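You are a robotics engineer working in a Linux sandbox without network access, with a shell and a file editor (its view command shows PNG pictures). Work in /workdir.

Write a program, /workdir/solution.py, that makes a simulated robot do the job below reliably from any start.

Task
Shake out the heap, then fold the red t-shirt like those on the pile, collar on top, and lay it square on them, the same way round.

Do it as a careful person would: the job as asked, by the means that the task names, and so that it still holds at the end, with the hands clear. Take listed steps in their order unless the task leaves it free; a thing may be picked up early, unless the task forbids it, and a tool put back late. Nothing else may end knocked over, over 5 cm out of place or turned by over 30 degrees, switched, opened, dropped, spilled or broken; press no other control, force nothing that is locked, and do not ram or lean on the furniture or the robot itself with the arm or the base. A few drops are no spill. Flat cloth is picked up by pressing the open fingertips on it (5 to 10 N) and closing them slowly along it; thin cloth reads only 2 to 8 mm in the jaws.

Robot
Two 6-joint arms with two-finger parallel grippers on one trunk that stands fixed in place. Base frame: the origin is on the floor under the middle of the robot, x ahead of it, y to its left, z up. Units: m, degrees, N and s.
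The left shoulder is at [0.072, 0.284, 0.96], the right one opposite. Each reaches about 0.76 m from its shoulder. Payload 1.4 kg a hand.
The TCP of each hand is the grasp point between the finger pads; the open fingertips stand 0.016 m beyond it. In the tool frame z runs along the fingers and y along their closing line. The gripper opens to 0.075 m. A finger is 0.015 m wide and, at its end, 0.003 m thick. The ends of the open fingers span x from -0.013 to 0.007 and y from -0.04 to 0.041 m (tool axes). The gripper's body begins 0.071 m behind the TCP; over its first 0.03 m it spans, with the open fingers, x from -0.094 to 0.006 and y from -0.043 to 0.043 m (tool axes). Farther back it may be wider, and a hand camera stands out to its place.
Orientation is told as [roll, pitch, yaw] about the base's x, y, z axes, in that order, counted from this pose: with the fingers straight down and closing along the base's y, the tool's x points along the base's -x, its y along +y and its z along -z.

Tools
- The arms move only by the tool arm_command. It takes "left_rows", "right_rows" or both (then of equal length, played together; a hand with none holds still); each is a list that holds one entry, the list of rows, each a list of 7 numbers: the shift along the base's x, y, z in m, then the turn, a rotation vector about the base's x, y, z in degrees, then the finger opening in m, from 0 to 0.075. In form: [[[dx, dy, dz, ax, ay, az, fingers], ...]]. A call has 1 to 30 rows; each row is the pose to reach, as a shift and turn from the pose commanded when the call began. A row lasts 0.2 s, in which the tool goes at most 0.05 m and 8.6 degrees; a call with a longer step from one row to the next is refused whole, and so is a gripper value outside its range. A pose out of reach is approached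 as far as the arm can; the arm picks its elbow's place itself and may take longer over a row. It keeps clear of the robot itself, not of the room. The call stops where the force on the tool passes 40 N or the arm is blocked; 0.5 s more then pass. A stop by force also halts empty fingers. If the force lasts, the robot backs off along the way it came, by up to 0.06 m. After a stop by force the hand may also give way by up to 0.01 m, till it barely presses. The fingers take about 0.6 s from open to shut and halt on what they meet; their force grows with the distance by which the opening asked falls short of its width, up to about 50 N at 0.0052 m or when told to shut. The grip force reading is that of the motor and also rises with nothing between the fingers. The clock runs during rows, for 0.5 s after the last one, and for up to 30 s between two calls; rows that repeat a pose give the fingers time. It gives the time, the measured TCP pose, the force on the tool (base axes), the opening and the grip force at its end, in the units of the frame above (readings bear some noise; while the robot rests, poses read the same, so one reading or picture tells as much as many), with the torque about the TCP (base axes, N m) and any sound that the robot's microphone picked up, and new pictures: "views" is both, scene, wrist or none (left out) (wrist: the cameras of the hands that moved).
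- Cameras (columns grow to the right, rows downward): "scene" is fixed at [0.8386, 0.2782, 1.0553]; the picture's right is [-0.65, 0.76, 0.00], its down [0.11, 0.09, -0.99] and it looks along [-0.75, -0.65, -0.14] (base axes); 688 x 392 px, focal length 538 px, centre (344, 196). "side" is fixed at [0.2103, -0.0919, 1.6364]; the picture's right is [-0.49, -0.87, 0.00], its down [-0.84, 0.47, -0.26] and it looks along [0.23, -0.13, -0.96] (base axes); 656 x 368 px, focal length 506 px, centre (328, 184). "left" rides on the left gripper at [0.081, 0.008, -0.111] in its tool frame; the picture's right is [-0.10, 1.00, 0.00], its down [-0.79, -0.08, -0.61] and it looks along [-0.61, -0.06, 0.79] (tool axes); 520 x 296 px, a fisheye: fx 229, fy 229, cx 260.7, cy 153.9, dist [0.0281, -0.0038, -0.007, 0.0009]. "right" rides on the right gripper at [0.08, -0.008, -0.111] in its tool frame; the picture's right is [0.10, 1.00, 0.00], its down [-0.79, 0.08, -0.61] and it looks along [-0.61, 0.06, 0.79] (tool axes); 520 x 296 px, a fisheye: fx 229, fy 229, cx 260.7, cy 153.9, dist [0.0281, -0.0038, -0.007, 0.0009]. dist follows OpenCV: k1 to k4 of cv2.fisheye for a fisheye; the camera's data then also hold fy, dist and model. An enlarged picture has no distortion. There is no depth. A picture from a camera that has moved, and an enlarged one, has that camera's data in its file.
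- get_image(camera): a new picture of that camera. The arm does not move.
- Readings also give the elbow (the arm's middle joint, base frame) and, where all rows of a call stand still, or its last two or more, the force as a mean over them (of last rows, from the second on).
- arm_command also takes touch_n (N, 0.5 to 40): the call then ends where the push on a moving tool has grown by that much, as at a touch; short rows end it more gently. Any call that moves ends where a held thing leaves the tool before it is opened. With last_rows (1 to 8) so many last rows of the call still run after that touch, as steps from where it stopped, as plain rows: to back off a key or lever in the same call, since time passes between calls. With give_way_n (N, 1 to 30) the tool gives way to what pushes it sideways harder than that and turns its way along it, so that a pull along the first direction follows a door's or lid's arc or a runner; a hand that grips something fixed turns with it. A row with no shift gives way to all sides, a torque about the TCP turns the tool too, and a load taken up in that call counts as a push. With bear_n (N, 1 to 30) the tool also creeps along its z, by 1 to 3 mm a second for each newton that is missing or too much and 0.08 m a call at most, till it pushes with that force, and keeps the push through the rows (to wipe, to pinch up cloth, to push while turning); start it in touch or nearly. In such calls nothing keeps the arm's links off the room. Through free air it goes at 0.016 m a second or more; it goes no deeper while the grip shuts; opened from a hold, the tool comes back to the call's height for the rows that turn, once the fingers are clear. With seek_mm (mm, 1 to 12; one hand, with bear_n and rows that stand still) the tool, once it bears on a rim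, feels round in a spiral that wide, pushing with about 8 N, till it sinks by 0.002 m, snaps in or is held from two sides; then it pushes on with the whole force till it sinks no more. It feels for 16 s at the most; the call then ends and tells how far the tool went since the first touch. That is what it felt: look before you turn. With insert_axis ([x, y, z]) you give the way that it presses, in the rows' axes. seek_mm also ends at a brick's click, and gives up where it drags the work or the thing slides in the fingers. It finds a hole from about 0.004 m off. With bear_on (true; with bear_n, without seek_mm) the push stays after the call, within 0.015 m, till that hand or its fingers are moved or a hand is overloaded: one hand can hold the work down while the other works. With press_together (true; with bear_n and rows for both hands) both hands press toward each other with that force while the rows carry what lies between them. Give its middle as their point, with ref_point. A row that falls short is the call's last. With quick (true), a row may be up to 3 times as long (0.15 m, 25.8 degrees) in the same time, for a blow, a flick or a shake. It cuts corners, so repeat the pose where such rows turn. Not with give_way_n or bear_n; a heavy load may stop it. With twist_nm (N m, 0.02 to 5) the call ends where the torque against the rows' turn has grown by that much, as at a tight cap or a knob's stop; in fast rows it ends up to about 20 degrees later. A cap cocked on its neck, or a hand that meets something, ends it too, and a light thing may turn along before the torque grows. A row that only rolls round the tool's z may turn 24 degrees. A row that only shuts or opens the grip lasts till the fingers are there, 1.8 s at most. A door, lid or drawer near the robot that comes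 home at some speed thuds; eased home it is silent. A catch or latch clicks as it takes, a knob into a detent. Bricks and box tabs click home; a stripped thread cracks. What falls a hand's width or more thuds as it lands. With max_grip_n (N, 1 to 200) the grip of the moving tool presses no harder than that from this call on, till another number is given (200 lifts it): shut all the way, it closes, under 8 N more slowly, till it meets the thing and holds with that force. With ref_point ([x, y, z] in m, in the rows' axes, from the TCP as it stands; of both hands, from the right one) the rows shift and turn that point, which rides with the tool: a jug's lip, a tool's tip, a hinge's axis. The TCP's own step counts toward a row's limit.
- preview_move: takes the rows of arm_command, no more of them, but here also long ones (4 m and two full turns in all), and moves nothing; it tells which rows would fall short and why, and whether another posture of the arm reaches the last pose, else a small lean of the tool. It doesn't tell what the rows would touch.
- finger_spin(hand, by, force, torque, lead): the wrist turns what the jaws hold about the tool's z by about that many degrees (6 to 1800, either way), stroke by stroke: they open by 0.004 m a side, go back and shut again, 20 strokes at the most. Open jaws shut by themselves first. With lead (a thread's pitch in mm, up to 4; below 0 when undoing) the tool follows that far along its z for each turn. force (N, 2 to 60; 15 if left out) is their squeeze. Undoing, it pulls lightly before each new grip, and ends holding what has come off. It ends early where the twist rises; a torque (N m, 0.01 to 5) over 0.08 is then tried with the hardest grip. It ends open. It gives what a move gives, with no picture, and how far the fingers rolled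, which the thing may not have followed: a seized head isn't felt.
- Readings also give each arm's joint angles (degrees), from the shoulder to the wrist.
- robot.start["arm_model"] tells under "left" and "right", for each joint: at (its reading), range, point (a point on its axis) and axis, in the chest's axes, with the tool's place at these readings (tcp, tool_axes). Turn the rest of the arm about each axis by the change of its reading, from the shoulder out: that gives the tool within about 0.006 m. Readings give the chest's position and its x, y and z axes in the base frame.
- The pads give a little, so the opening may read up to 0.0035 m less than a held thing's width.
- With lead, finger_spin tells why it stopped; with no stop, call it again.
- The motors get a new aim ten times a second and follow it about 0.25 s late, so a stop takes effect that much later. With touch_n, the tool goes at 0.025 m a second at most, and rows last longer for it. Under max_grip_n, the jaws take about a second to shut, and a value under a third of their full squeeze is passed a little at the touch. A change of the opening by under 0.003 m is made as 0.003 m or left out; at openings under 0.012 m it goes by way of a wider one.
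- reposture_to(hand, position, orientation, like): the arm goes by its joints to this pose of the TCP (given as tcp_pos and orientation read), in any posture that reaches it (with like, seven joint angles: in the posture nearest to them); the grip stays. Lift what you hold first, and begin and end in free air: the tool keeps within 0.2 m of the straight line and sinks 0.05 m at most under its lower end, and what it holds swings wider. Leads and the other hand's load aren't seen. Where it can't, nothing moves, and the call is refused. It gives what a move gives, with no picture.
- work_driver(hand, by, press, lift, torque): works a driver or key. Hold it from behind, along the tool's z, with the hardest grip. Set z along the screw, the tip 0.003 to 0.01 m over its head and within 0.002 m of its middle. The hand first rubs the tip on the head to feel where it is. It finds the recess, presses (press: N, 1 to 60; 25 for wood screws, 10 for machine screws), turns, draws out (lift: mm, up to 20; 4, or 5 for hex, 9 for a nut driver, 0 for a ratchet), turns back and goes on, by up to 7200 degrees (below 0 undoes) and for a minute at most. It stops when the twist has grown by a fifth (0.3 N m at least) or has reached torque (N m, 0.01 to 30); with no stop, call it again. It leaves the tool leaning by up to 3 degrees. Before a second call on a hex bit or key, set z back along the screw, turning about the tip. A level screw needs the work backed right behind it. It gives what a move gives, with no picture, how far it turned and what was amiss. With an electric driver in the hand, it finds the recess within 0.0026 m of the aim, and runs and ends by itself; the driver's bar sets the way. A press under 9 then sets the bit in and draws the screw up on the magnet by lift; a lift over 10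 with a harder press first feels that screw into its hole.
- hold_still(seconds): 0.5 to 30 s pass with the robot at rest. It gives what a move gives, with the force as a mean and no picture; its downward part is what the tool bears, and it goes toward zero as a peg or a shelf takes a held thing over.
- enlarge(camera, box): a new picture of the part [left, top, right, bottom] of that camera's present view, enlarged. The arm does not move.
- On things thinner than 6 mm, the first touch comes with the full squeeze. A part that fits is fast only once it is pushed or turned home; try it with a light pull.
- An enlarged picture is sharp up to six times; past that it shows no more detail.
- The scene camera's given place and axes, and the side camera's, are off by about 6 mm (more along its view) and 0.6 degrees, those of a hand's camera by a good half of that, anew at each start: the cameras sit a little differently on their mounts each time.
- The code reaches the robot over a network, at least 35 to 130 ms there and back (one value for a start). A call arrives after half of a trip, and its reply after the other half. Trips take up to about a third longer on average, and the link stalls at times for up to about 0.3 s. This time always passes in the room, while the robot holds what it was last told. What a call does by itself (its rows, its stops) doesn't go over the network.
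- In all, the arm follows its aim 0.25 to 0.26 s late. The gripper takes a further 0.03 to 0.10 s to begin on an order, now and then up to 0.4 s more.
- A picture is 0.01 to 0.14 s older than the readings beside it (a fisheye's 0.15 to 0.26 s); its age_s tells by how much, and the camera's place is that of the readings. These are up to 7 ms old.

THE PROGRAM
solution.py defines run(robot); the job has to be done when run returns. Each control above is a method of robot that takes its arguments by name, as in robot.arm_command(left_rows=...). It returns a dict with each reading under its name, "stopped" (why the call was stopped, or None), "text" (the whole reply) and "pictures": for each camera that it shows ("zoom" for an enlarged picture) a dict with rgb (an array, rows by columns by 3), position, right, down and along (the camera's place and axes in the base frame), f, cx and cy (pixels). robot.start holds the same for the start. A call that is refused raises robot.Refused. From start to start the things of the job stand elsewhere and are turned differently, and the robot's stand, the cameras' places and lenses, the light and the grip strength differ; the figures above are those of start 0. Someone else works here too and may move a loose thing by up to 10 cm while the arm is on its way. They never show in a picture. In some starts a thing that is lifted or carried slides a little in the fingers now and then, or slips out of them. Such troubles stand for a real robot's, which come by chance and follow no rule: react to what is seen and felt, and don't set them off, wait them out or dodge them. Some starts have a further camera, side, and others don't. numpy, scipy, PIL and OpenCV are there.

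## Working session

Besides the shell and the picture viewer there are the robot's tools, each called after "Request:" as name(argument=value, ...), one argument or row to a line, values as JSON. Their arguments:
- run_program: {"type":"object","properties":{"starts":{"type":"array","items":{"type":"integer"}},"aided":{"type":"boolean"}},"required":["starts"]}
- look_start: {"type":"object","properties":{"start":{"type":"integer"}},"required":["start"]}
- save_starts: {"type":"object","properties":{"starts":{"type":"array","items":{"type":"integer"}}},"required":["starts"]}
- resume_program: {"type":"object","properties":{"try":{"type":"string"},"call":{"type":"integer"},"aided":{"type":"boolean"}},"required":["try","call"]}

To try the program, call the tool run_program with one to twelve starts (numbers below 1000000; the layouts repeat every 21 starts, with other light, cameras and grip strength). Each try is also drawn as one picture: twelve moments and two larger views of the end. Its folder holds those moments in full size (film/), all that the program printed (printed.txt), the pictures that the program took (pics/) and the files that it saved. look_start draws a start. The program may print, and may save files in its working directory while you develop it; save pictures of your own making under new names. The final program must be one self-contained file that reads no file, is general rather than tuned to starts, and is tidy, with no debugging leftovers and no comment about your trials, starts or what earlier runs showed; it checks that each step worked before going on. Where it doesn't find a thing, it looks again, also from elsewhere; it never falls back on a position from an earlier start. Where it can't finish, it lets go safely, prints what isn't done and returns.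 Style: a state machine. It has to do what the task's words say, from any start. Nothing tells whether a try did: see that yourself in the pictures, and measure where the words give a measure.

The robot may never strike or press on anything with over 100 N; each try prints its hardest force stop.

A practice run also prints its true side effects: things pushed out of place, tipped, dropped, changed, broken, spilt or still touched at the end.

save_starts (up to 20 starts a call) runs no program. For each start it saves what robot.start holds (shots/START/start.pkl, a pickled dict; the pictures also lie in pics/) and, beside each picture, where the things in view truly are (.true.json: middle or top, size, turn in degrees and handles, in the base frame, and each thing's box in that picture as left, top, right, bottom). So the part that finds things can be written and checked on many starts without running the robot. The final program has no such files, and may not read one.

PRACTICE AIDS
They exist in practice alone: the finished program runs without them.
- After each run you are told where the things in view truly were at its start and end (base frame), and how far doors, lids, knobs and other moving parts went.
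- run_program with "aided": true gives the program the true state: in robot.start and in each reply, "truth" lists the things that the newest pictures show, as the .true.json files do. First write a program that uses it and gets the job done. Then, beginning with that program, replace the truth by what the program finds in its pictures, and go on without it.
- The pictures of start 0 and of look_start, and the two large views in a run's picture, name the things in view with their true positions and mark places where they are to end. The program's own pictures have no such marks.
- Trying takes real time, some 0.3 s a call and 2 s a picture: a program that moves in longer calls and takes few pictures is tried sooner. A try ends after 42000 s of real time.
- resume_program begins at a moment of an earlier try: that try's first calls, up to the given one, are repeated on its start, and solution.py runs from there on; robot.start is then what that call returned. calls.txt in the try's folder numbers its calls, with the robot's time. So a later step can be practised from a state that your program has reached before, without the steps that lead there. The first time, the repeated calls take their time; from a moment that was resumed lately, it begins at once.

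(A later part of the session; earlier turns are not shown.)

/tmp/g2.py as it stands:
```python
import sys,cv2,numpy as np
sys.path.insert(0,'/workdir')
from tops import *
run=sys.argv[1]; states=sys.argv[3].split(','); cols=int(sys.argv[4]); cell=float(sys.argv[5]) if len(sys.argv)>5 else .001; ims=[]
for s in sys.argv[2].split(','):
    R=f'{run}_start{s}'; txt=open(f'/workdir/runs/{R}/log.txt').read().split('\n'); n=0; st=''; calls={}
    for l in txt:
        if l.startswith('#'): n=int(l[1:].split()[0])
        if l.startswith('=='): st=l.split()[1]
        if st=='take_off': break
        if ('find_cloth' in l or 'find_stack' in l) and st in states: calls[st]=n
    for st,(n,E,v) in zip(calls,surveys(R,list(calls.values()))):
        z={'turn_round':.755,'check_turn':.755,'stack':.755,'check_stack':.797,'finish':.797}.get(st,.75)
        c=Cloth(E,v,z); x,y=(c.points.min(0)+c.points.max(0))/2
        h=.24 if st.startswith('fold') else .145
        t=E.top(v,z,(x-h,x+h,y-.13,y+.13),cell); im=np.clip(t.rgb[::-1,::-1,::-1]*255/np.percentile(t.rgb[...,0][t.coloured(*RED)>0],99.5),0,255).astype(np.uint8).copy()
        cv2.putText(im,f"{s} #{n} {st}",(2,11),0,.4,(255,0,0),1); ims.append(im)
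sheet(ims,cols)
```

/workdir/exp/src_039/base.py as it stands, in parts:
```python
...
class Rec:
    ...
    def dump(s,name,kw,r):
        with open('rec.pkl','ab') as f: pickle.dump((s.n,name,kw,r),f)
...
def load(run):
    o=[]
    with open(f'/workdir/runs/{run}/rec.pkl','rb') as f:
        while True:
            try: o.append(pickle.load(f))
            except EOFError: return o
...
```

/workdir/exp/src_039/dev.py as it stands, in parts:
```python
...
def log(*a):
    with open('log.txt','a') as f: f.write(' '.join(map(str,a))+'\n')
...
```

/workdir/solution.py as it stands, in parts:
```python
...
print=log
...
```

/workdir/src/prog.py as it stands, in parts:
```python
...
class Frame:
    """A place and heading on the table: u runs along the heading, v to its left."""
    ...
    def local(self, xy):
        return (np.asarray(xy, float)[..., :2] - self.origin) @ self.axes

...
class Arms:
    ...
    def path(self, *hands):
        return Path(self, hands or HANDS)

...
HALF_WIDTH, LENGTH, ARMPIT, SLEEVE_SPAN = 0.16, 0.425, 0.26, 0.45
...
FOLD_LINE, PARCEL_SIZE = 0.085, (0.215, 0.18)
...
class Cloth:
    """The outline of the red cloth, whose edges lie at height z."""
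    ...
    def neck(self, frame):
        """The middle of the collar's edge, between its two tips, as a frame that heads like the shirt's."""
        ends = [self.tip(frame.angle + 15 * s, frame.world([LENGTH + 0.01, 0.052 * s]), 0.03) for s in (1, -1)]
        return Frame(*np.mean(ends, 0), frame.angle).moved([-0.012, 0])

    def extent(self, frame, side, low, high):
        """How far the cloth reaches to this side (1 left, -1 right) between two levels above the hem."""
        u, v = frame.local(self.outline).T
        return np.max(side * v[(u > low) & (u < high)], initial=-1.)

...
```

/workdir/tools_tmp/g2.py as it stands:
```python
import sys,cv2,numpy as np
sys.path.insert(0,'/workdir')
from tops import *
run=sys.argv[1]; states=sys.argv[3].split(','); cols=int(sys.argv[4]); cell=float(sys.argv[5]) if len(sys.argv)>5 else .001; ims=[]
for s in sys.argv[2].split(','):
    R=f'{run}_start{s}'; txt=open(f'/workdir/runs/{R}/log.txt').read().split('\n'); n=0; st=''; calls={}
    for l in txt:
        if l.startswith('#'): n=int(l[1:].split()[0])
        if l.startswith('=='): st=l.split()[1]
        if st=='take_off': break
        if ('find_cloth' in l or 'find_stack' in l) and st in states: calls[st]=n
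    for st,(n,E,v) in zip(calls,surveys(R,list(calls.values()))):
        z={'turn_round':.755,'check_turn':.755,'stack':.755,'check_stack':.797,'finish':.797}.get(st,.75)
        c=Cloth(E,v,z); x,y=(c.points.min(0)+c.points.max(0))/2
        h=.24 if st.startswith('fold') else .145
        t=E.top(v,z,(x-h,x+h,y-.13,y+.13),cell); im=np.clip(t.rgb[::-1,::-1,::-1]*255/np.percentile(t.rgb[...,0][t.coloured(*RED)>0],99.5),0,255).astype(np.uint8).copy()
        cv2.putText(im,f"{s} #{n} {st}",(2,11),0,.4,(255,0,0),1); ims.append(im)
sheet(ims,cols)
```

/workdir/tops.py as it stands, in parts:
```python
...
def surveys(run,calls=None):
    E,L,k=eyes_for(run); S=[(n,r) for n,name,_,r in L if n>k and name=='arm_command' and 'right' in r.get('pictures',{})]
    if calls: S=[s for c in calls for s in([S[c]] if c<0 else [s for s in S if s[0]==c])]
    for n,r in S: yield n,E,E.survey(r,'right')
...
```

```bash
cd /workdir; cat > /tmp/w1.py <<'E'
import re,glob,sys
num=lambda l:[float(x) for x in re.findall(r'-?\d+\.?\d*(?:e[-+]\d+)?',l)]
A={0,4,5,6,7,11,13,16,17,18,19,20}
for run in sys.argv[1:]:
  for d in sorted(glob.glob(f'/workdir/runs/{run}_start*')):
    s=int(d.split('start')[1]); st=''; o={}
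    try: T=open(d+'/log.txt').read().split('\n')
    except: continue
    for l in T:
        if l.startswith('=='): st=l.split()[1]
        if st=='take_off': break
        if '> fold_side' in l and st.startswith('fold'):
            a=num(l); o[st]=a[3:5]; o[st+'c']=a[5:7]
        if 'widths' in l and st=='fold_in_half': a=num(l); o['w%d'%a[0]]=[round(1000*x) for x in a[1:]]
        if 'find_parcel' in l and 'Box' in l and st in('turn_round','check_turn','check_stack'):
            a=num(l.split('Box')[1]); q=a[3:5] if abs((a[2]+45)%180-45)<45 else a[4:2:-1]; o[st]=[round(1000*x) for x in q]
        if '> tuck' in l: o['tuck']=1
    if 'w1' in o: print(run,s,'A' if s%21 in A else 'B','%2d'%(s%21),'holdL %.3f %.3f holdR %.3f %.3f'%(*o['fold_left'],*o['fold_right']),'L',o['w1'],'R',o['w-1'],'sum',[a+b for a,b in zip(o['w1'],o['w-1'])],o.get('turn_round'),o.get('check_turn'),o.get('check_stack'),'tuck'*('tuck' in o))
E
python3 /tmp/w1.py 037 038 039 | sed 's/, / /g'
```

```text
037 190 B  1 holdL 0.315 0.211 holdR 0.309 0.226 L [80 82 83 83 82 82] R [83 85 91 94 94 94] sum [163 167 174 177 176 176] [195 172] [202 176] [218 204] 
037 191 B  2 holdL 0.327 0.214 holdR 0.303 0.221 L [80 84 86 87 87 87] R [84 86 86 88 85 87] sum [164 170 172 175 172 174] [200 171] [206 180] [191 187] 
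037 192 B  3 holdL 0.330 0.174 holdR 0.317 0.227 L [87 90 91 91 89 89] R [86 90 92 92 93 94] sum [173 180 183 183 182 183] [200 176] [202 183] [193 194] 
037 197 B  8 holdL 0.325 0.171 holdR 0.312 0.225 L [84 86 87 87 85 82] R [84 89 89 91 94 96] sum [168 175 176 178 179 178] [198 175] [204 183] [263 211] 
037 198 B  9 holdL 0.334 0.170 holdR 0.314 0.230 L [85 91 92 92 92 94] R [85 88 88 84 83 83] sum [170 179 180 176 175 177] [199 179] [206 178] [192 180] 
037 199 B 10 holdL 0.304 0.169 holdR 0.307 0.214 L [91 94 96 94 91 89] R [95 98 100 100 98 97] sum [186 192 196 194 189 186] [200 188] [206 193] [237 214] 
037 201 B 12 holdL 0.325 0.183 holdR 0.312 0.228 L [89 90 91 89 88 89] R [87 86 81 76 82 83] sum [176 176 172 165 170 172] [201 170] [207 181] [201 189] 
037 203 B 14 holdL 0.315 0.172 holdR 0.325 0.189 L [74 81 84 85 87 90] R [80 79 82 83 82 81] sum [154 160 166 168 169 171] [194 163] [205 165] [205 177] 
037 204 B 15 holdL 0.322 0.196 holdR 0.317 0.226 L [84 88 89 90 90 90] R [85 85 87 88 89 89] sum [169 173 176 178 179 179] [197 172] [201 174] [203 188] 
037 211 B  1 holdL 0.327 0.216 holdR 0.313 0.230 L [76 85 88 91 92 94] R [82 83 84 85 84 85] sum [158 168 172 176 176 179] [199 172] [204 172] [198 179] 
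037 219 B  9 holdL 0.320 0.192 holdR 0.319 0.233 L [80 85 87 87 87 87] R [86 88 89 90 89 88] sum [166 173 176 177 176 175] [199 172] [201 176] [206 194] 
037 222 B 12 holdL 0.323 0.211 holdR 0.316 0.225 L [85 91 94 95 95 95] R [82 82 80 78 84 98] sum [167 173 174 173 179 193] [206 178] [213 179] [168 188] 
038 224 B 14 holdL 0.311 0.181 holdR 0.311 0.223 L [82 83 84 82 79 78] R [80 85 94 95 96 99] sum [162 168 178 177 175 177] [218 177] [227 174] [203 174] 
038 225 B 15 holdL 0.322 0.178 holdR 0.318 0.227 L [85 90 94 95 94 92] R [84 85 86 85 78 76] sum [169 175 180 180 172 168] [199 168] [206 178] [203 174] 
038 232 B  1 holdL 0.317 0.179 holdR 0.312 0.227 L [82 84 84 84 83 83] R [82 86 86 85 83 83] sum [164 170 170 169 166 166] [198 174] [200 170] [200 178] 
038 233 B  2 holdL 0.330 0.191 holdR 0.312 0.232 L [86 84 84 83 82 80] R [90 91 91 91 90 91] sum [176 175 175 174 172 171] [202 175] [210 172] [209 180] 
038 234 B  3 holdL 0.322 0.185 holdR 0.333 0.190 L [90 93 93 92 91 90] R [81 87 90 92 96 100] sum [171 180 183 184 187 190] [203 184] [212 182] [203 185] 
038 239 B  8 holdL 0.322 0.177 holdR 0.314 0.230 L [81 86 89 89 91 92] R [78 77 77 78 79 79] sum [159 163 166 167 170 171] [204 166] [214 169] [200 166] 
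038 240 B  9 holdL 0.321 0.177 holdR 0.311 0.228 L [89 89 89 89 88 86] R [90 93 93 90 89 87] sum [179 182 182 179 177 173] [200 175] [207 172] [204 178] 
038 241 B 10 holdL 0.294 0.168 holdR 0.310 0.228 L [89 92 92 91 88 85] R [90 99 105 102 97 90] sum [179 191 197 193 185 175] [204 174] [208 184] [207 186] 
038 243 B 12 holdL 0.326 0.196 holdR 0.310 0.229 L [92 92 90 85 84 84] R [97 100 100 99 98 99] sum [189 192 190 184 182 183] [198 190] [206 181] [204 191] 
038 245 B 14 holdL 0.322 0.191 holdR 0.324 0.228 L [81 81 83 83 83 83] R [79 87 93 95 97 99] sum [160 168 176 178 180 182] [216 176] [222 175] [198 169] 
038 246 B 15 holdL 0.318 0.206 holdR 0.316 0.229 L [83 90 93 95 94 93] R [81 81 80 80 76 75] sum [164 171 173 175 170 168] [198 166] [205 179] [202 178] 
038 254 B  2 holdL 0.332 0.184 holdR 0.310 0.219 L [84 88 90 92 94 96] R [82 82 82 80 78 78] sum [166 170 172 172 172 174] [201 169] [208 174] [201 173] 
039 231 A  0 holdL 0.307 0.198 holdR 0.313 0.212 L [80 82 83 84 83 83] R [75 84 91 94 97 99] sum [155 166 174 178 180 182] [207 176] [217 176] [202 177] 
039 235 A  4 holdL 0.315 0.194 holdR 0.322 0.179 L [90 92 91 91 89 88] R [86 93 98 99 102 108] sum [176 185 189 190 191 196] [189 202] [198 195] [200 200] 
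039 236 A  5 holdL 0.314 0.215 holdR 0.337 0.177 L [83 87 91 95 97 97] R [87 93 95 93 91 93] sum [170 180 186 188 188 190] [206 184] [216 182] [198 178] 
039 237 A  6 holdL 0.306 0.209 holdR 0.306 0.178 L [93 94 94 93 94 94] R [95 95 96 95 94 96] sum [188 189 190 188 188 190] [198 195] [205 189] [207 191] 
039 238 A  7 holdL 0.309 0.155 holdR 0.323 0.177 L [88 91 91 91 85 80] R [88 93 97 101 99 102] sum [176 184 188 192 184 182] [207 188] [217 182] [203 190] tuck
039 242 A 11 holdL 0.316 0.222 holdR 0.315 0.189 L [86 88 90 90 89 87] R [83 91 93 95 95 97] sum [169 179 183 185 184 184] [210 200] [217 196] [196 193] 
039 244 A 13 holdL 0.318 0.226 holdR 0.322 0.153 L [95 98 98 100 100 96] R [92 93 93 92 91 94] sum [187 191 191 192 191 190] [202 186] [209 192] [202 197] 
039 248 A 17 holdL 0.321 0.189 holdR 0.326 0.163 L [90 91 90 87 84 80] R [95 98 101 101 100 105] sum [185 189 191 188 184 185] [200 190] [205 185] [206 193] 
039 249 A 18 holdL 0.294 0.193 holdR 0.278 0.184 L [93 95 95 92 86 80] R [90 87 82 77 75 75] sum [183 182 177 169 161 155] [174 166] None None 
039 250 A 19 holdL 0.324 0.176 holdR 0.308 0.222 L [76 83 85 85 84 84] R [81 85 86 86 87 87] sum [157 168 171 171 171 171] [197 165] [204 166] [205 168] 
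039 251 A 20 holdL 0.303 0.188 holdR 0.310 0.187 L [97 97 96 97 97 96] R [95 99 99 98 96 97] sum [192 196 195 195 193 193] [203 194] [205 187] [204 185] 
039 266 B 14 holdL 0.323 0.181 holdR 0.310 0.240 L [71 75 78 80 80 83] R [78 83 87 87 85 84] sum [149 158 165 167 165 167] [209 162] [214 172] [196 170] 
```

```bash
cd /workdir; python3 /tmp/g2.py 039 242,235,237,244 fold_left,fold_right,fold_in_half,turn_round 4 0.001
```

```text
(no output)
```

View /workdir/view/a.jpg

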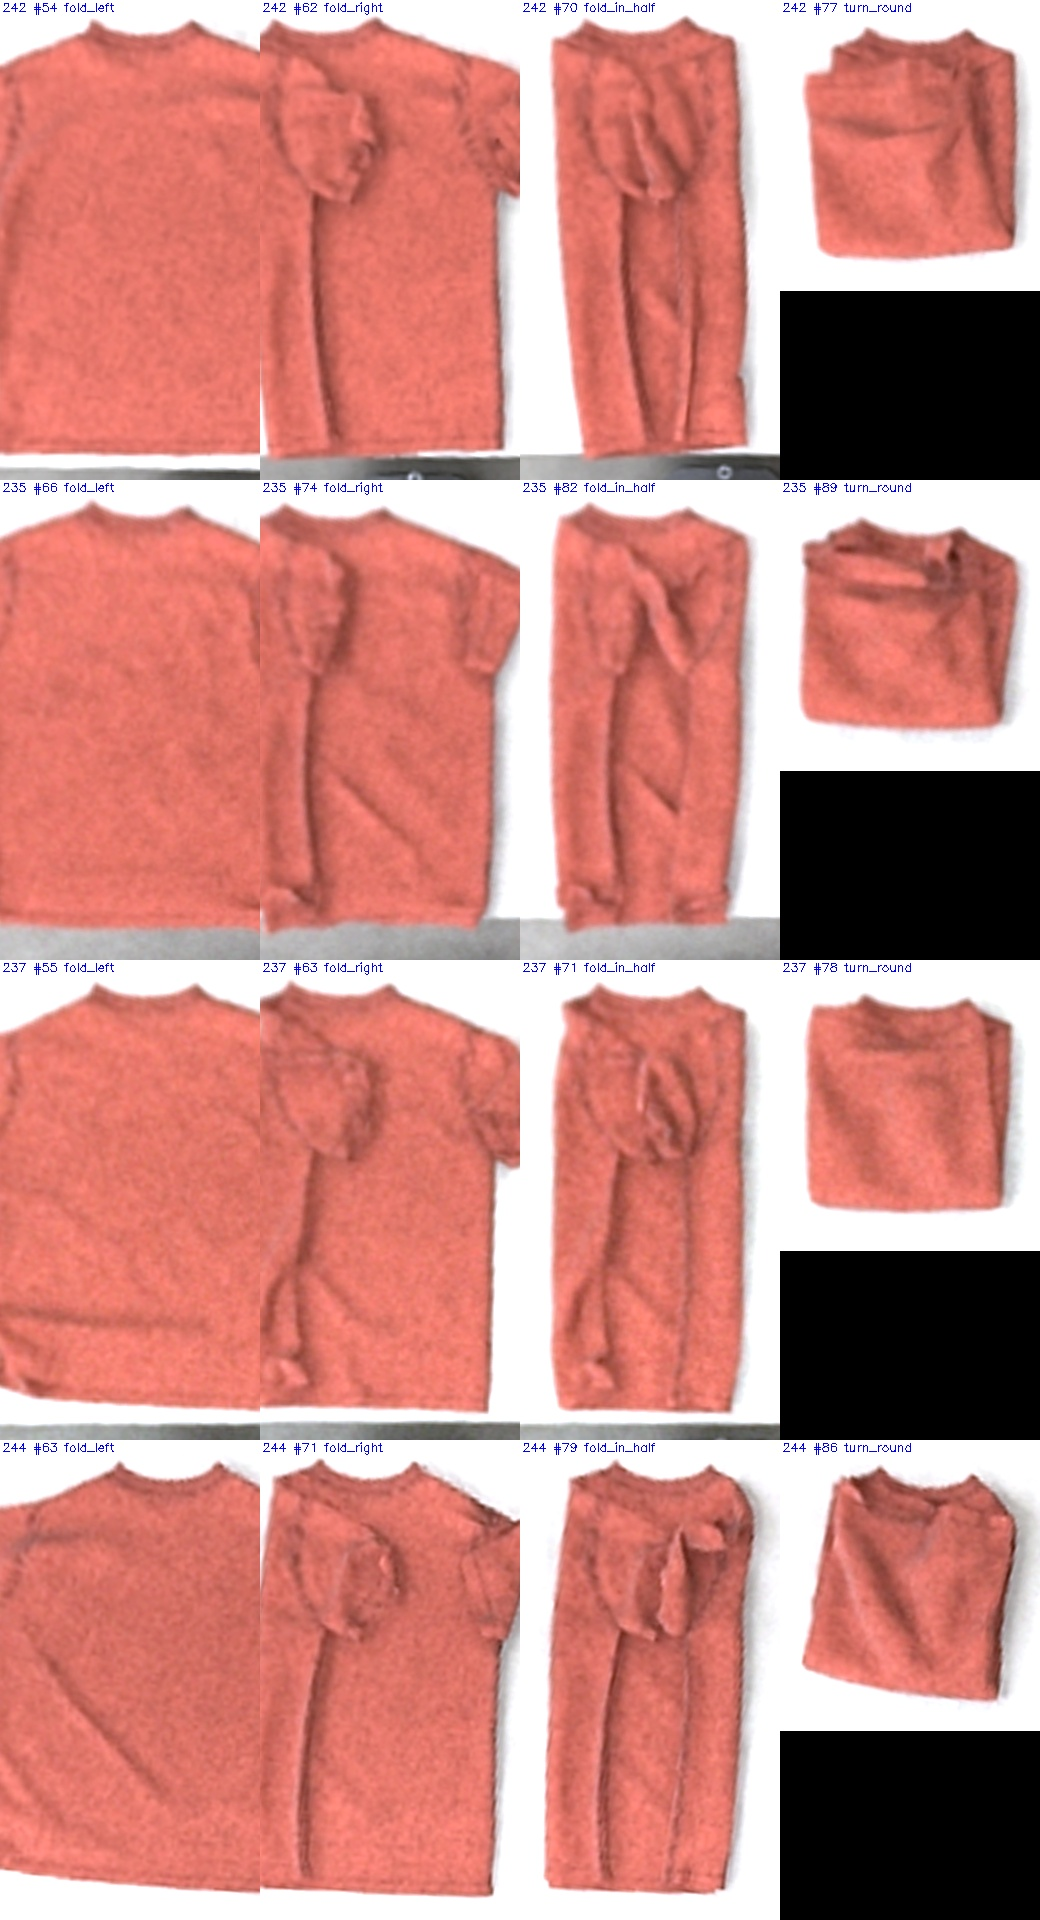

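```bash
cd /workdir; ls runs/03[6789]_*/rec.pkl | wc -l; cat > /tmp/w2.py <<'E'
import sys,glob,pickle; sys.path.insert(0,'/workdir')
from tops import *
from multiprocessing import Pool
num=lambda l:[float(x) for x in re.findall(r'-?\d+\.?\d*(?:e[-+]\d+)?',l)]
def one(d):
    R=d.split('/')[-2]; s=int(R.split('start')[1]); st=''; o={'R':R,'s':s}; n=0; calls={}
    for l in open(f'/workdir/runs/{R}/log.txt'):
        if l.startswith('#'): n=int(l[1:].split()[0])
        if l.startswith('=='): st=l.split()[1]
        if st=='turn_round': break
        if 'find_cloth' in l and st.startswith('fold') and (st not in calls or st!='fold_in_half'): calls[st]=n
        if st=='fold_left' and 'fold_in_half' in calls: del calls['fold_in_half']
        if '> fold_side' in l and st.startswith('fold'): a=num(l); o[st]=dict(frame=a[:3],hold=a[3:5],corner=a[5:7],call=n,off={})
        m=re.match(r'\s+offset (\w+)',l)
        if m and st in('fold_left','fold_right'): o[st]['off'][m[1]]=num(l)[3:5]
        if '> fold_hem_to_collar' in l: o['strip']=num(l)[:3]
    if 'strip' not in o or len(calls)<3: return None
    for k,(n,E,v) in zip(calls,surveys(R,list(calls.values()))):
        c=Cloth(E,v); F=Frame(*(o[k]['frame'] if k in o else o['strip'])); us=[.03,.09,.15,.21,.27,.33,.37]
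        o[k+'_L']=np.array([c.extent(F,1,u-.01,u+.01) for u in us]); o[k+'_R']=np.array([c.extent(F,-1,u-.01,u+.01) for u in us])
        o[k+'_out']=c.outline; o[k+'_neck']=F.local(c.neck(F).origin)
        o[k+'_excess']=c.extent(F,1,ARMPIT,LENGTH)-FOLD_LINE-.002
    return o
if __name__=='__main__':
    D=[o for o in Pool(4).map(one,sorted(glob.glob('/workdir/runs/03[6789]_*/rec.pkl'))) if o]
    pickle.dump(D,open('/tmp/w2.pkl','wb'))
E
time python3 /tmp/w2.py; nproc
```

```text
48
2
real	2m26.131s
user	4m45.290s
sys	0m3.244s
```

```bash
cd /workdir; cat > /tmp/w3.py <<'E'
import pickle,numpy as np
np.set_printoptions(precision=0,suppress=True,linewidth=200)
D=pickle.load(open('/tmp/w2.pkl','rb'))
for o in sorted(D,key=lambda o:(o['s']%21,o['s'])):
    if o['R'][:3]=='036': continue
    l=o['fold_right_L']*1000; sm=(o['fold_in_half_L']+o['fold_in_half_R'])*1000; r=sm-l
    a,b=o['fold_left'],o['fold_right']
    print('%2d'%(o['s']%21),o['s'],'x%.2f'%a['frame'][0],'hL %3d'%(1000*a['hold'][1]),'off %+3d %+3d'%(1000*a['off']['left'][1],1000*a['off']['right'][1]),'L',l[[0,2,4,5]],'| hR %3d'%(1000*b['hold'][1]),'ex %+3d'%(1000*o['fold_right_excess']),'off %+3d %+3d'%(-1000*b['off']['right'][1],-1000*b['off']['left'][1]),'R',r[[0,2,4,5]],'sum',sm[[0,2,4,5]],'edge',(1000*o['fold_right_R'][[0,2]]))
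E
python3 /tmp/w3.py
```

```text
 0 231 x0.33 hL 198 off  +7  -4 L [69. 72. 75. 75.] | hR 212 ex -11 off +10  -2 R [ 81.  97. 102. 106.] sum [149. 169. 177. 181.] edge [160. 161.]
 1 190 x0.31 hL 211 off  +6  +6 L [71. 74. 74. 77.] | hR 226 ex  -8 off  -4  +6 R [87. 97. 99. 98.] sum [158. 171. 174. 175.] edge [158. 167.]
 1 211 x0.30 hL 216 off  +8  -4 L [69. 80. 86. 91.] | hR 230 ex  +3 off  +2  +0 R [85. 88. 88. 87.] sum [154. 168. 174. 178.] edge [158. 170.]
 1 232 x0.31 hL 179 off  +4  +2 L [71. 80. 84. 86.] | hR 227 ex  +0 off  +6  +8 R [87. 90. 80. 80.] sum [158. 170. 164. 166.] edge [157. 164.]
 2 191 x0.32 hL 214 off +10  +4 L [73. 81. 86. 86.] | hR 221 ex  +1 off  +4  +4 R [89. 91. 86. 86.] sum [162. 172. 172. 172.] edge [159. 165.]
 2 233 x0.31 hL 191 off  +8  +2 L [74. 76. 76. 75.] | hR 232 ex -10 off  -7  -2 R [98. 99. 95. 95.] sum [172. 175. 171. 171.] edge [162. 171.]
 2 254 x0.31 hL 184 off  +6  +4 L [74. 85. 92. 96.] | hR 219 ex  +9 off  +0  +2 R [86. 85. 76. 76.] sum [160. 170. 168. 172.] edge [155. 161.]
 3 192 x0.30 hL 174 off  +2  +6 L [71. 80. 84. 86.] | hR 227 ex  -1 off  -6  +0 R [ 91. 100.  95.  97.] sum [162. 181. 179. 183.] edge [157. 166.]
 3 234 x0.30 hL 185 off  -6  -2 L [76. 84. 85. 87.] | hR 190 ex  +0 off  +6  +6 R [ 85.  97.  98. 100.] sum [161. 181. 183. 187.] edge [160. 164.]
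 4 235 x0.34 hL 194 off  +6  -2 L [75. 83. 84. 84.] | hR 179 ex  -2 off  +6  -2 R [ 95. 104. 105. 108.] sum [170. 186. 188. 192.] edge [157. 162.]
 5 236 x0.32 hL 215 off  +6  +2 L [71. 83. 91. 95.] | hR 177 ex  +8 off  +2  +2 R [89. 97. 95. 95.] sum [160. 180. 186. 190.] edge [156. 161.]
 6 237 x0.32 hL 209 off  -2  -2 L [82. 87. 89. 91.] | hR 178 ex  +3 off +10  +8 R [ 98. 101.  97.  97.] sum [180. 188. 186. 188.] edge [159. 159.]
 7 238 x0.29 hL 155 off  +2  +2 L [78. 83. 76. 74.] | hR 177 ex -10 off  +3  +0 R [ 90.  99. 106. 114.] sum [168. 182. 182. 188.] edge [162. 159.]
 8 197 x0.31 hL 171 off +10  +4 L [68. 74. 75. 78.] | hR 225 ex  -8 off  -6  -6 R [ 94. 100.  99.  98.] sum [162. 174. 174. 176.] edge [158. 165.]
 8 239 x0.31 hL 177 off  +4  +2 L [66. 79. 83. 88.] | hR 230 ex  +6 off  -6  -2 R [84. 83. 83. 82.] sum [150. 162. 166. 170.] edge [158. 164.]
 9 198 x0.31 hL 170 off  +2  +2 L [71. 82. 85. 87.] | hR 230 ex  +3 off  +2  +2 R [97. 96. 88. 87.] sum [168. 179. 173. 175.] edge [160. 164.]
 9 219 x0.31 hL 192 off  +8  +8 L [69. 78. 82. 84.] | hR 233 ex  +0 off  -2  -6 R [89. 96. 93. 90.] sum [158. 174. 175. 174.] edge [159. 167.]
 9 240 x0.30 hL 177 off  +4  +2 L [80. 85. 84. 83.] | hR 228 ex  -2 off  +2  +0 R [96. 97. 92. 89.] sum [176. 182. 176. 173.] edge [160. 168.]
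10 199 x0.37 hL 169 off  -8  -4 L [77. 86. 81. 84.] | hR 214 ex  +0 off  +5  +4 R [103. 108. 107. 103.] sum [180. 195. 189. 186.] edge [161. 162.]
10 241 x0.38 hL 168 off  +4  +2 L [75. 82. 80. 81.] | hR 228 ex  -4 off  +2  +2 R [ 97. 111. 104.  93.] sum [172. 193. 184. 174.] edge [162. 164.]
11 242 x0.32 hL 222 off  +2  -2 L [77. 82. 85. 85.] | hR 189 ex  -1 off  +2  -4 R [88. 99. 98. 99.] sum [165. 181. 183. 184.] edge [162. 162.]
12 201 x0.31 hL 183 off  +2  +2 L [73. 81. 84. 87.] | hR 228 ex  +1 off  -9  +0 R [101.  92.  82.  85.] sum [173. 172. 165. 172.] edge [160. 172.]
12 222 x0.31 hL 211 off  +0  +8 L [66. 79. 87. 90.] | hR 225 ex  +3 off  -6  +0 R [93. 93. 88. 91.] sum [159. 172. 175. 181.] edge [164. 165.]
12 243 x0.31 hL 196 off  -4  +8 L [84. 86. 79. 78.] | hR 229 ex  -8 off  -1  +4 R [103. 105. 103. 105.] sum [187. 191. 181. 182.] edge [162. 172.]
13 244 x0.32 hL 226 off  -8  +8 L [90. 94. 97. 95.] | hR 153 ex +10 off  +0  +8 R [95. 97. 93. 93.] sum [184. 191. 191. 188.] edge [158. 152.]
14 203 x0.31 hL 172 off  +5  +2 L [69. 69. 64. 69.] | hR 189 ex -15 off  +8  +6 R [ 79.  96. 102. 100.] sum [148. 164. 166. 168.] edge [157. 166.]
14 224 x0.31 hL 181 off  +0  +8 L [75. 76. 70. 74.] | hR 223 ex -10 off  -6  -2 R [ 83.  97. 104. 103.] sum [158. 172. 174. 176.] edge [159. 165.]
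14 245 x0.31 hL 191 off  -4  +6 L [68. 73. 75. 78.] | hR 228 ex  -8 off  +0  -2 R [ 88.  99. 103. 102.] sum [156. 172. 178. 180.] edge [158. 162.]
14 266 x0.31 hL 181 off  -9  +6 L [61. 64. 60. 62.] | hR 240 ex -21 off  +0  +2 R [ 81.  98. 102. 103.] sum [143. 162. 162. 165.] edge [159. 172.]
15 204 x0.31 hL 196 off  +8  +0 L [76. 83. 86. 87.] | hR 226 ex  +1 off  +6  +0 R [91. 92. 91. 92.] sum [167. 175. 177. 178.] edge [159. 168.]
15 225 x0.31 hL 178 off  +2  +2 L [73. 86. 89. 90.] | hR 227 ex  +3 off  +4 +10 R [93. 92. 83. 78.] sum [166. 177. 172. 167.] edge [159. 167.]
15 246 x0.30 hL 206 off  +6  +6 L [74. 84. 86. 88.] | hR 229 ex  +2 off  +0  +4 R [86. 85. 84. 80.] sum [160. 168. 170. 168.] edge [158. 166.]
17 248 x0.32 hL 189 off +10  +8 L [73. 83. 82. 80.] | hR 163 ex  -5 off  -2  -4 R [103. 108. 102. 103.] sum [176. 190. 184. 182.] edge [157. 159.]
18 249 x0.39 hL 193 off  +0  +6 L [82. 84. 76. 72.] | hR 184 ex -11 off  -2  +4 R [100.  92.  85.  83.] sum [182. 177. 160. 155.] edge [163. 166.]
19 250 x0.31 hL 176 off  +2  +6 L [69. 80. 80. 82.] | hR 222 ex  -4 off  +0  +8 R [85. 89. 88. 90.] sum [154. 169. 168. 171.] edge [159. 162.]
20 251 x0.32 hL 188 off  -4  +0 L [88. 94. 96. 96.] | hR 187 ex  +9 off  +6  +2 R [ 99. 101.  96.  97.] sum [187. 195. 192. 193.] edge [159. 160.]
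```

```bash
cd /workdir; python3 /tmp/h44.py 039 231,235,236,237,238,242,244,248,249,250,251,266 4
```

```text
231 hem 0.320 edge 0.293 neck [0.628 0.019] fold 0.426 P 0.207 off [6, 5] press dx [24, 29] w [4.8, 4.8]
235 hem 0.335 edge 0.341 neck [ 0.619 -0.013] fold 0.434 P 0.189 off [10, 8] press dx [44, 51] w [6.8, 6.5]
236 hem 0.307 edge 0.299 neck [ 0.628 -0.011] fold 0.428 P 0.206 off [0, -2] press dx [24, 26] w [3.2, 4.3]
237 hem 0.317 edge 0.302 neck [ 0.62  -0.017] fold 0.426 P 0.198 off [0, -4] press dx [13, 15] w [5.7, 4.7]
238 hem 0.296 edge 0.196 neck [0.647 0.005] fold 0.443 P 0.207 off [2, 4] press dx [27, 25] w [5.1, 4.6]
242 hem 0.305 edge 0.301 neck [ 0.635 -0.024] fold 0.428 P 0.210 off [-4, -1] press dx [20, 26] w [1.9, 5.7]
244 hem 0.306 edge 0.255 neck [ 0.631 -0.025] fold 0.431 P 0.202 off [-7, -2] press dx [23, 14] w [6.1, 3.2]
248 hem 0.301 edge 0.249 neck [0.621 0.023] fold 0.427 P 0.200 off [-8, 0] press dx [18, 18] w [6.2, 4.3]
249 hem 0.376 edge 0.400 neck [0.604 0.022] fold 0.435 P 0.174 off [-3, 6] press dx [57, 44] w [4.1, 5.3]
250 hem 0.300 edge 0.251 neck [0.615 0.022] fold 0.426 P 0.197 off [-4, -3] press dx [13, 22] w [4.5, 4.5]
251 hem 0.306 edge 0.303 neck [0.633 0.051] fold 0.441 P 0.203 off [-4, 5] press dx [20, 37] w [3.7, 4.4]
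266 hem 0.304 edge 0.196 neck [ 0.624 -0.006] fold 0.419 P 0.209 off [-3, 0] press dx [19, 14] w [3.1, 3.1]
```

View /workdir/view/a.jpg

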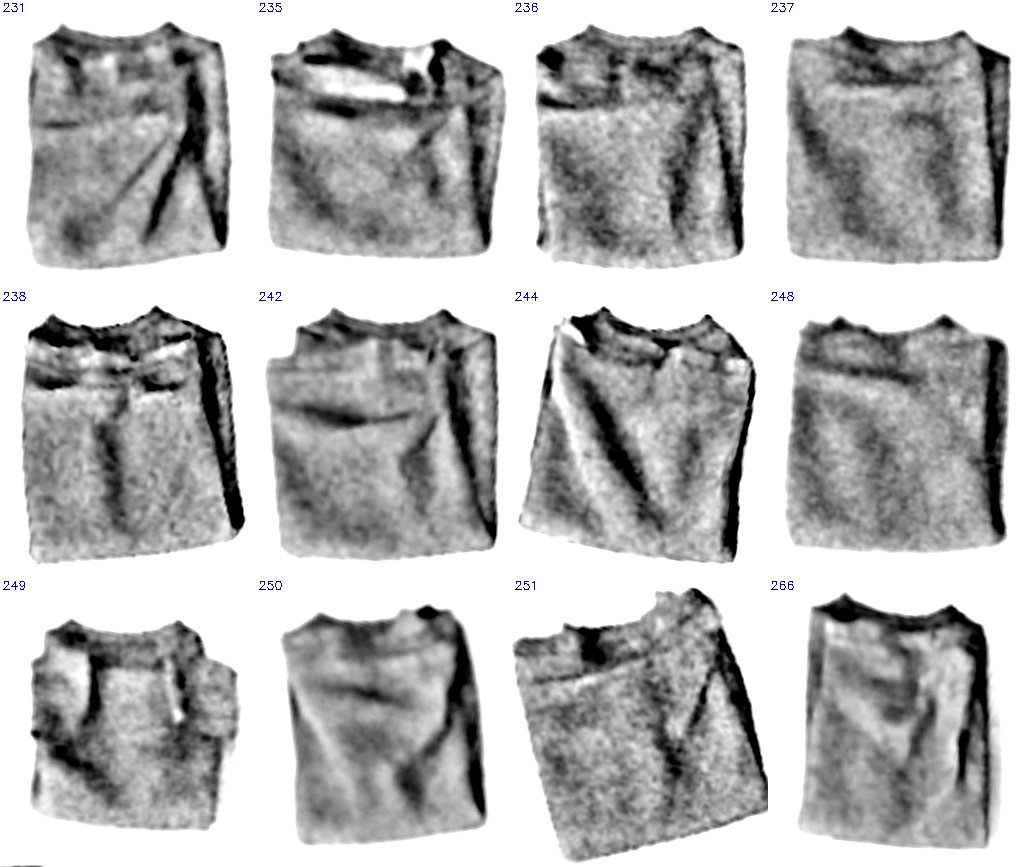

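```bash
cd /workdir; ls runs/034_*/rec.pkl runs/033_*/rec.pkl runs/031_*/rec.pkl 2>/dev/null | head -30; ls shots | head -3; python3 - <<'E'
import json,glob
f=sorted(glob.glob('/workdir/shots/*/pics/*side*.true.json'))[:1] or sorted(glob.glob('/workdir/shots/*/*/*.true.json'))[:1]
print(f); print(json.dumps(json.load(open(f[0])))[:2500])
E
```

```text
runs/031_start105/rec.pkl
runs/031_start106/rec.pkl
runs/031_start108/rec.pkl
runs/031_start109/rec.pkl
runs/031_start110/rec.pkl
runs/031_start111/rec.pkl
runs/031_start112/rec.pkl
runs/031_start115/rec.pkl
runs/031_start116/rec.pkl
runs/031_start119/rec.pkl
runs/031_start121/rec.pkl
runs/031_start125/rec.pkl
runs/033_start106/rec.pkl
runs/034_start126/rec.pkl
runs/034_start127/rec.pkl
runs/034_start130/rec.pkl
runs/034_start133/rec.pkl
runs/034_start134/rec.pkl
runs/034_start135/rec.pkl
runs/034_start136/rec.pkl
runs/034_start138/rec.pkl
runs/034_start139/rec.pkl
runs/034_start143/rec.pkl
runs/034_start144/rec.pkl
runs/034_start146/rec.pkl
0
1
10
['/workdir/shots/0/pics/000_side.true.json']
{"time_s": 0.0, "things": [{"name": "red t-shirt", "centre": [0.406, -0.313, 0.774], "corners": [[0.491, -0.38, 0.759], [0.427, -0.222, 0.75], [0.311, -0.236, 0.746], [0.391, -0.419, 0.749]], "top_z": 0.857, "own_corners": [[0.34, -0.314, 0.742], [0.387, -0.317, 0.742], [0.435, -0.407, 0.741], [0.357, -0.24, 0.741]], "lies_open": 0.19, "neck": [0.479, -0.313, 0.747], "box": [332, 109, 427, 232]}, {"name": "cardboard flat", "centre": [0.591, 0.096, 0.767], "size": [0.26, 0.2, 0.055], "yaw": -113.0, "tilt": 0, "foot_top_z": [0.74, 0.795], "box": [49, 121, 207, 253]}]}
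```

```bash
cd /workdir; grep -v '^#' runs/039_start249/log.txt | grep -v offset | cut -c1-170 | sed -n 7,110p
```

```text
  > slide_tray . Box([ 0.559  0.062 78.094] [0.252 0.192]) Frame([ 0.79 -0.39  0.  ])
== park_tray call 9 t 42 min 4
    find_tray . . -> Box([ 0.773 -0.364  3.797] [0.249 0.193])
== inspect_shirt call 10 t 46 min 5
    find_cloth . . -> area 0.030 len 0.204 hem 0.00
  >> shake_by_ends .
    held stretch 0.280 half_span 0.230 [-93, -47]
    held shake half_span 0.230 [-93, -47]
    held stretch 0.280 half_span 0.232 [-93, -47]
    held lay_away 0.390 half_span 0.232 [-93, -47]
== inspect_shirt call 24 t 82 min 25
    find_cloth . . -> area 0.096 len 0.280 hem 0.88
    body Frame([0.446 0.019 1.691]) half 0.156 neck [0.26  0.001] sleeves [0.22, 0.23] ['a shoulder is turned in', 'a shoulder is turned in']
  >> shake_by_hem . ([0.45  0.174], [ 0.456 -0.134])
    held stretch 0.150 half_span 0.150 [-1, -1]
    held draw_to 0.390 half_span 0.150 [-1, -1]
    held fling 0.390 half_span 0.150 [-1, -1]
== inspect_shirt call 33 t 114 min 36
    find_cloth . . -> area 0.133 len 0.424 hem 0.88
    body Frame([ 0.394  0.    -0.612]) half 0.155 neck [ 0.408 -0.003] sleeves [0.211, 0.187] [None, None]
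    neckline . . Frame([ 0.802 -0.008 -0.612]) 0.746 -> (10.64285, -0.004)
  >> turn_over .
  > fold_side . . Frame([ 0.394  0.    -0.612]) left {'left': array([0.294, 0.194]), 'right': array([0.021, 0.142])}
== inspect_shirt call 43 t 148 min 49
    find_cloth . . -> area 0.070 len 0.272 hem 0.70
  >> shake_by_ends . ([0.616 0.274], [ 0.618 -0.05 ])
    held stretch 0.280 half_span 0.201 [-2, 25]
    held shake half_span 0.201 [-2, 25]
    held stretch 0.280 half_span 0.205 [-2, 25]
    held lay_away 0.390 half_span 0.205 [-2, 25]
== inspect_shirt call 54 t 180 min 59
    find_cloth . . -> area 0.109 len 0.360 hem 0.77
    body Frame([0.388 0.003 4.089]) half 0.157 neck [ 0.321 -0.01 ] sleeves [0.191, 0.195] ['a shoulder is turned in', 'a shoulder is turned in']
  >> shake_by_hem . ([0.396 0.15 ], [ 0.39 -0.16])
    held stretch 0.150 half_span 0.150 [0, 0]
    held draw_to 0.390 half_span 0.150 [0, 0]
    held fling 0.390 half_span 0.150 [0, 0]
== inspect_shirt call 63 t 206 min 65
    find_cloth . . -> area 0.123 len 0.410 hem 0.81
    body Frame([ 0.394 -0.001  5.112]) half 0.154 neck [0.387 0.015] sleeves [0.183, 0.213] [None, 'a shoulder is turned in']
  >> shake_by_ends . ([0.712 0.21 ], [ 0.708 -0.186])
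    held stretch 0.280 half_span 0.201 [-6, 11]
    held shake half_span 0.201 [-6, 11]
    held stretch 0.280 half_span 0.205 [-6, 11]
    held lay_away 0.390 half_span 0.205 [-6, 11]
== inspect_shirt call 72 t 237 min 74
    find_cloth . . -> area 0.114 len 0.354 hem 0.85
    body Frame([ 0.388 -0.012  3.825]) half 0.158 neck [0.322 0.02 ] sleeves [0.227, 0.221] ['a shoulder is turned in', 'a shoulder is turned in']
  >> shake_by_hem . ([0.394 0.142], [ 0.386 -0.17 ])
    held stretch 0.150 half_span 0.150 [0, 0]
    held draw_to 0.390 half_span 0.150 [0, 0]
    held fling 0.390 half_span 0.150 [0, 0]
== inspect_shirt call 81 t 263 min 81
    find_cloth . . -> area 0.124 len 0.408 hem 0.86
    body Frame([ 0.394 -0.003  1.442]) half 0.153 neck [0.386 0.012] sleeves [0.182, 0.212] [None, 'a shoulder is turned in']
  >> shake_by_ends . ([0.708 0.186], [ 0.704 -0.202])
    held stretch 0.280 half_span 0.197 [-8, 11]
    held shake half_span 0.197 [-8, 11]
    held stretch 0.280 half_span 0.202 [-8, 11]
    held lay_away 0.390 half_span 0.202 [-8, 11]
== inspect_shirt call 90 t 294 min 91
    find_cloth . . -> area 0.115 len 0.366 hem 0.87
    body Frame([0.389 0.004 1.366]) half 0.158 neck [0.327 0.011] sleeves [0.222, 0.224] ['a shoulder is turned in', 'a shoulder is turned in']
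  >> shake_by_hem . ([0.4  0.16], [ 0.386 -0.152])
    held stretch 0.150 half_span 0.150 [0, 0]
    held draw_to 0.390 half_span 0.150 [0, 0]
    held fling 0.390 half_span 0.150 [0, 0]
== inspect_shirt call 99 t 319 min 99
    find_cloth . . -> area 0.123 len 0.412 hem 0.89
    body Frame([ 0.399 -0.007  0.918]) half 0.154 neck [0.382 0.008] sleeves [0.189, 0.186] ['a shoulder is turned in', 'a shoulder is turned in']
  >> shake_by_ends . ([0.708 0.186], [ 0.71  -0.188])
    held stretch 0.280 half_span 0.185 [-9, 11]
    held shake half_span 0.185 [-9, 11]
    held stretch 0.280 half_span 0.188 [-9, 11]
    held lay_away 0.390 half_span 0.188 [-9, 11]
== inspect_shirt call 108 t 350 min 109
    find_cloth . . -> area 0.114 len 0.360 hem 0.94
    body Frame([ 0.389 -0.009  0.201]) half 0.157 neck [0.333 0.015] sleeves [0.215, 0.197] ['a shoulder is turned in', 'a shoulder is turned in']
  >> shake_by_hem . ([0.396 0.148], [ 0.386 -0.164])
    held stretch 0.150 half_span 0.150 [1, 1]
    held draw_to 0.390 half_span 0.150 [1, 1]
    held fling 0.390 half_span 0.150 [1, 1]
== inspect_shirt call 117 t 376 min 114
    find_cloth . . -> area 0.128 len 0.418 hem 0.96
    body Frame([ 0.39  -0.     0.597]) half 0.155 neck [0.401 0.003] sleeves [0.191, 0.191] [None, None]
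    neckline . . Frame([0.79  0.007 0.597]) 0.746 -> (3.9423988, 0.008)
  >> shake_by_hem . ([0.388 0.15 ], [ 0.392 -0.154])
    held stretch 0.150 half_span 0.150 [1, 1]
    held shake half_span 0.150 [1, 1]
    held draw_to 0.390 half_span 0.150 [1, 1]
    held fling 0.390 half_span 0.150 [1, 1]
== inspect_shirt call 128 t 406 min 122
    find_cloth . . -> area 0.130 len 0.414 hem 0.95
    body Frame([ 0.391  0.007 -0.18 ]) half 0.156 neck [ 0.396 -0.   ] sleeves [0.21, 0.196] [None, None]
    neckline . . Frame([ 0.786  0.005 -0.18 ]) 0.746 -> (3.624182, -0.010)
== fold_left call 130 t 412 min 122
    find_cloth . . -> area 0.131 len 0.416 hem 0.95
  > fold_side . . Frame([ 0.392  0.004 -0.034]) left {'left': array([0.294, 0.193]), 'right': array([0.014, 0.147])}
== fold_right call 138 t 439 min 130
    find_cloth . . -> area 0.097 len 0.414 hem 0.91
  > fold_side . . Frame([ 0.392  0.036 -2.379]) right {'right': array([0.278, 0.184]), 'left': array([0.022, 0.151])}
== fold_in_half call 146 t 470 min 138
    find_cloth . . -> area 0.066 len 0.416 hem 0.00
    body Frame([ 0.376  0.017 -0.416]) half 0.088 neck [ 0.39  -0.006] sleeves [0.079, 0.088] 
```

```bash
cd /workdir; python3 tops.py -c 5 -p 0.0023 039_start249:24,33,43,54,63,72,81,90,99,108,117,128,138,146,153
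```

```text
(no output)
```

View /workdir/view/a.jpg

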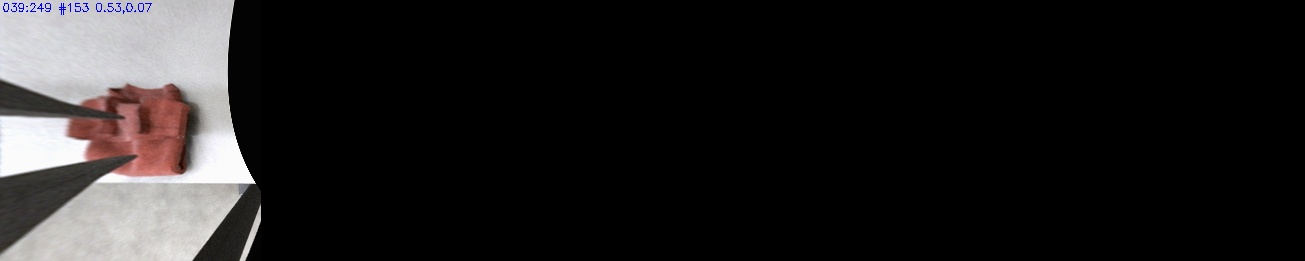

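```bash
cd /workdir; python3 tops.py -c 5 -p 0.0023 039_start249:25,34,44,55,64,73,82,91,100,109,118,129,139,147,154
```

```text
(no output)
```

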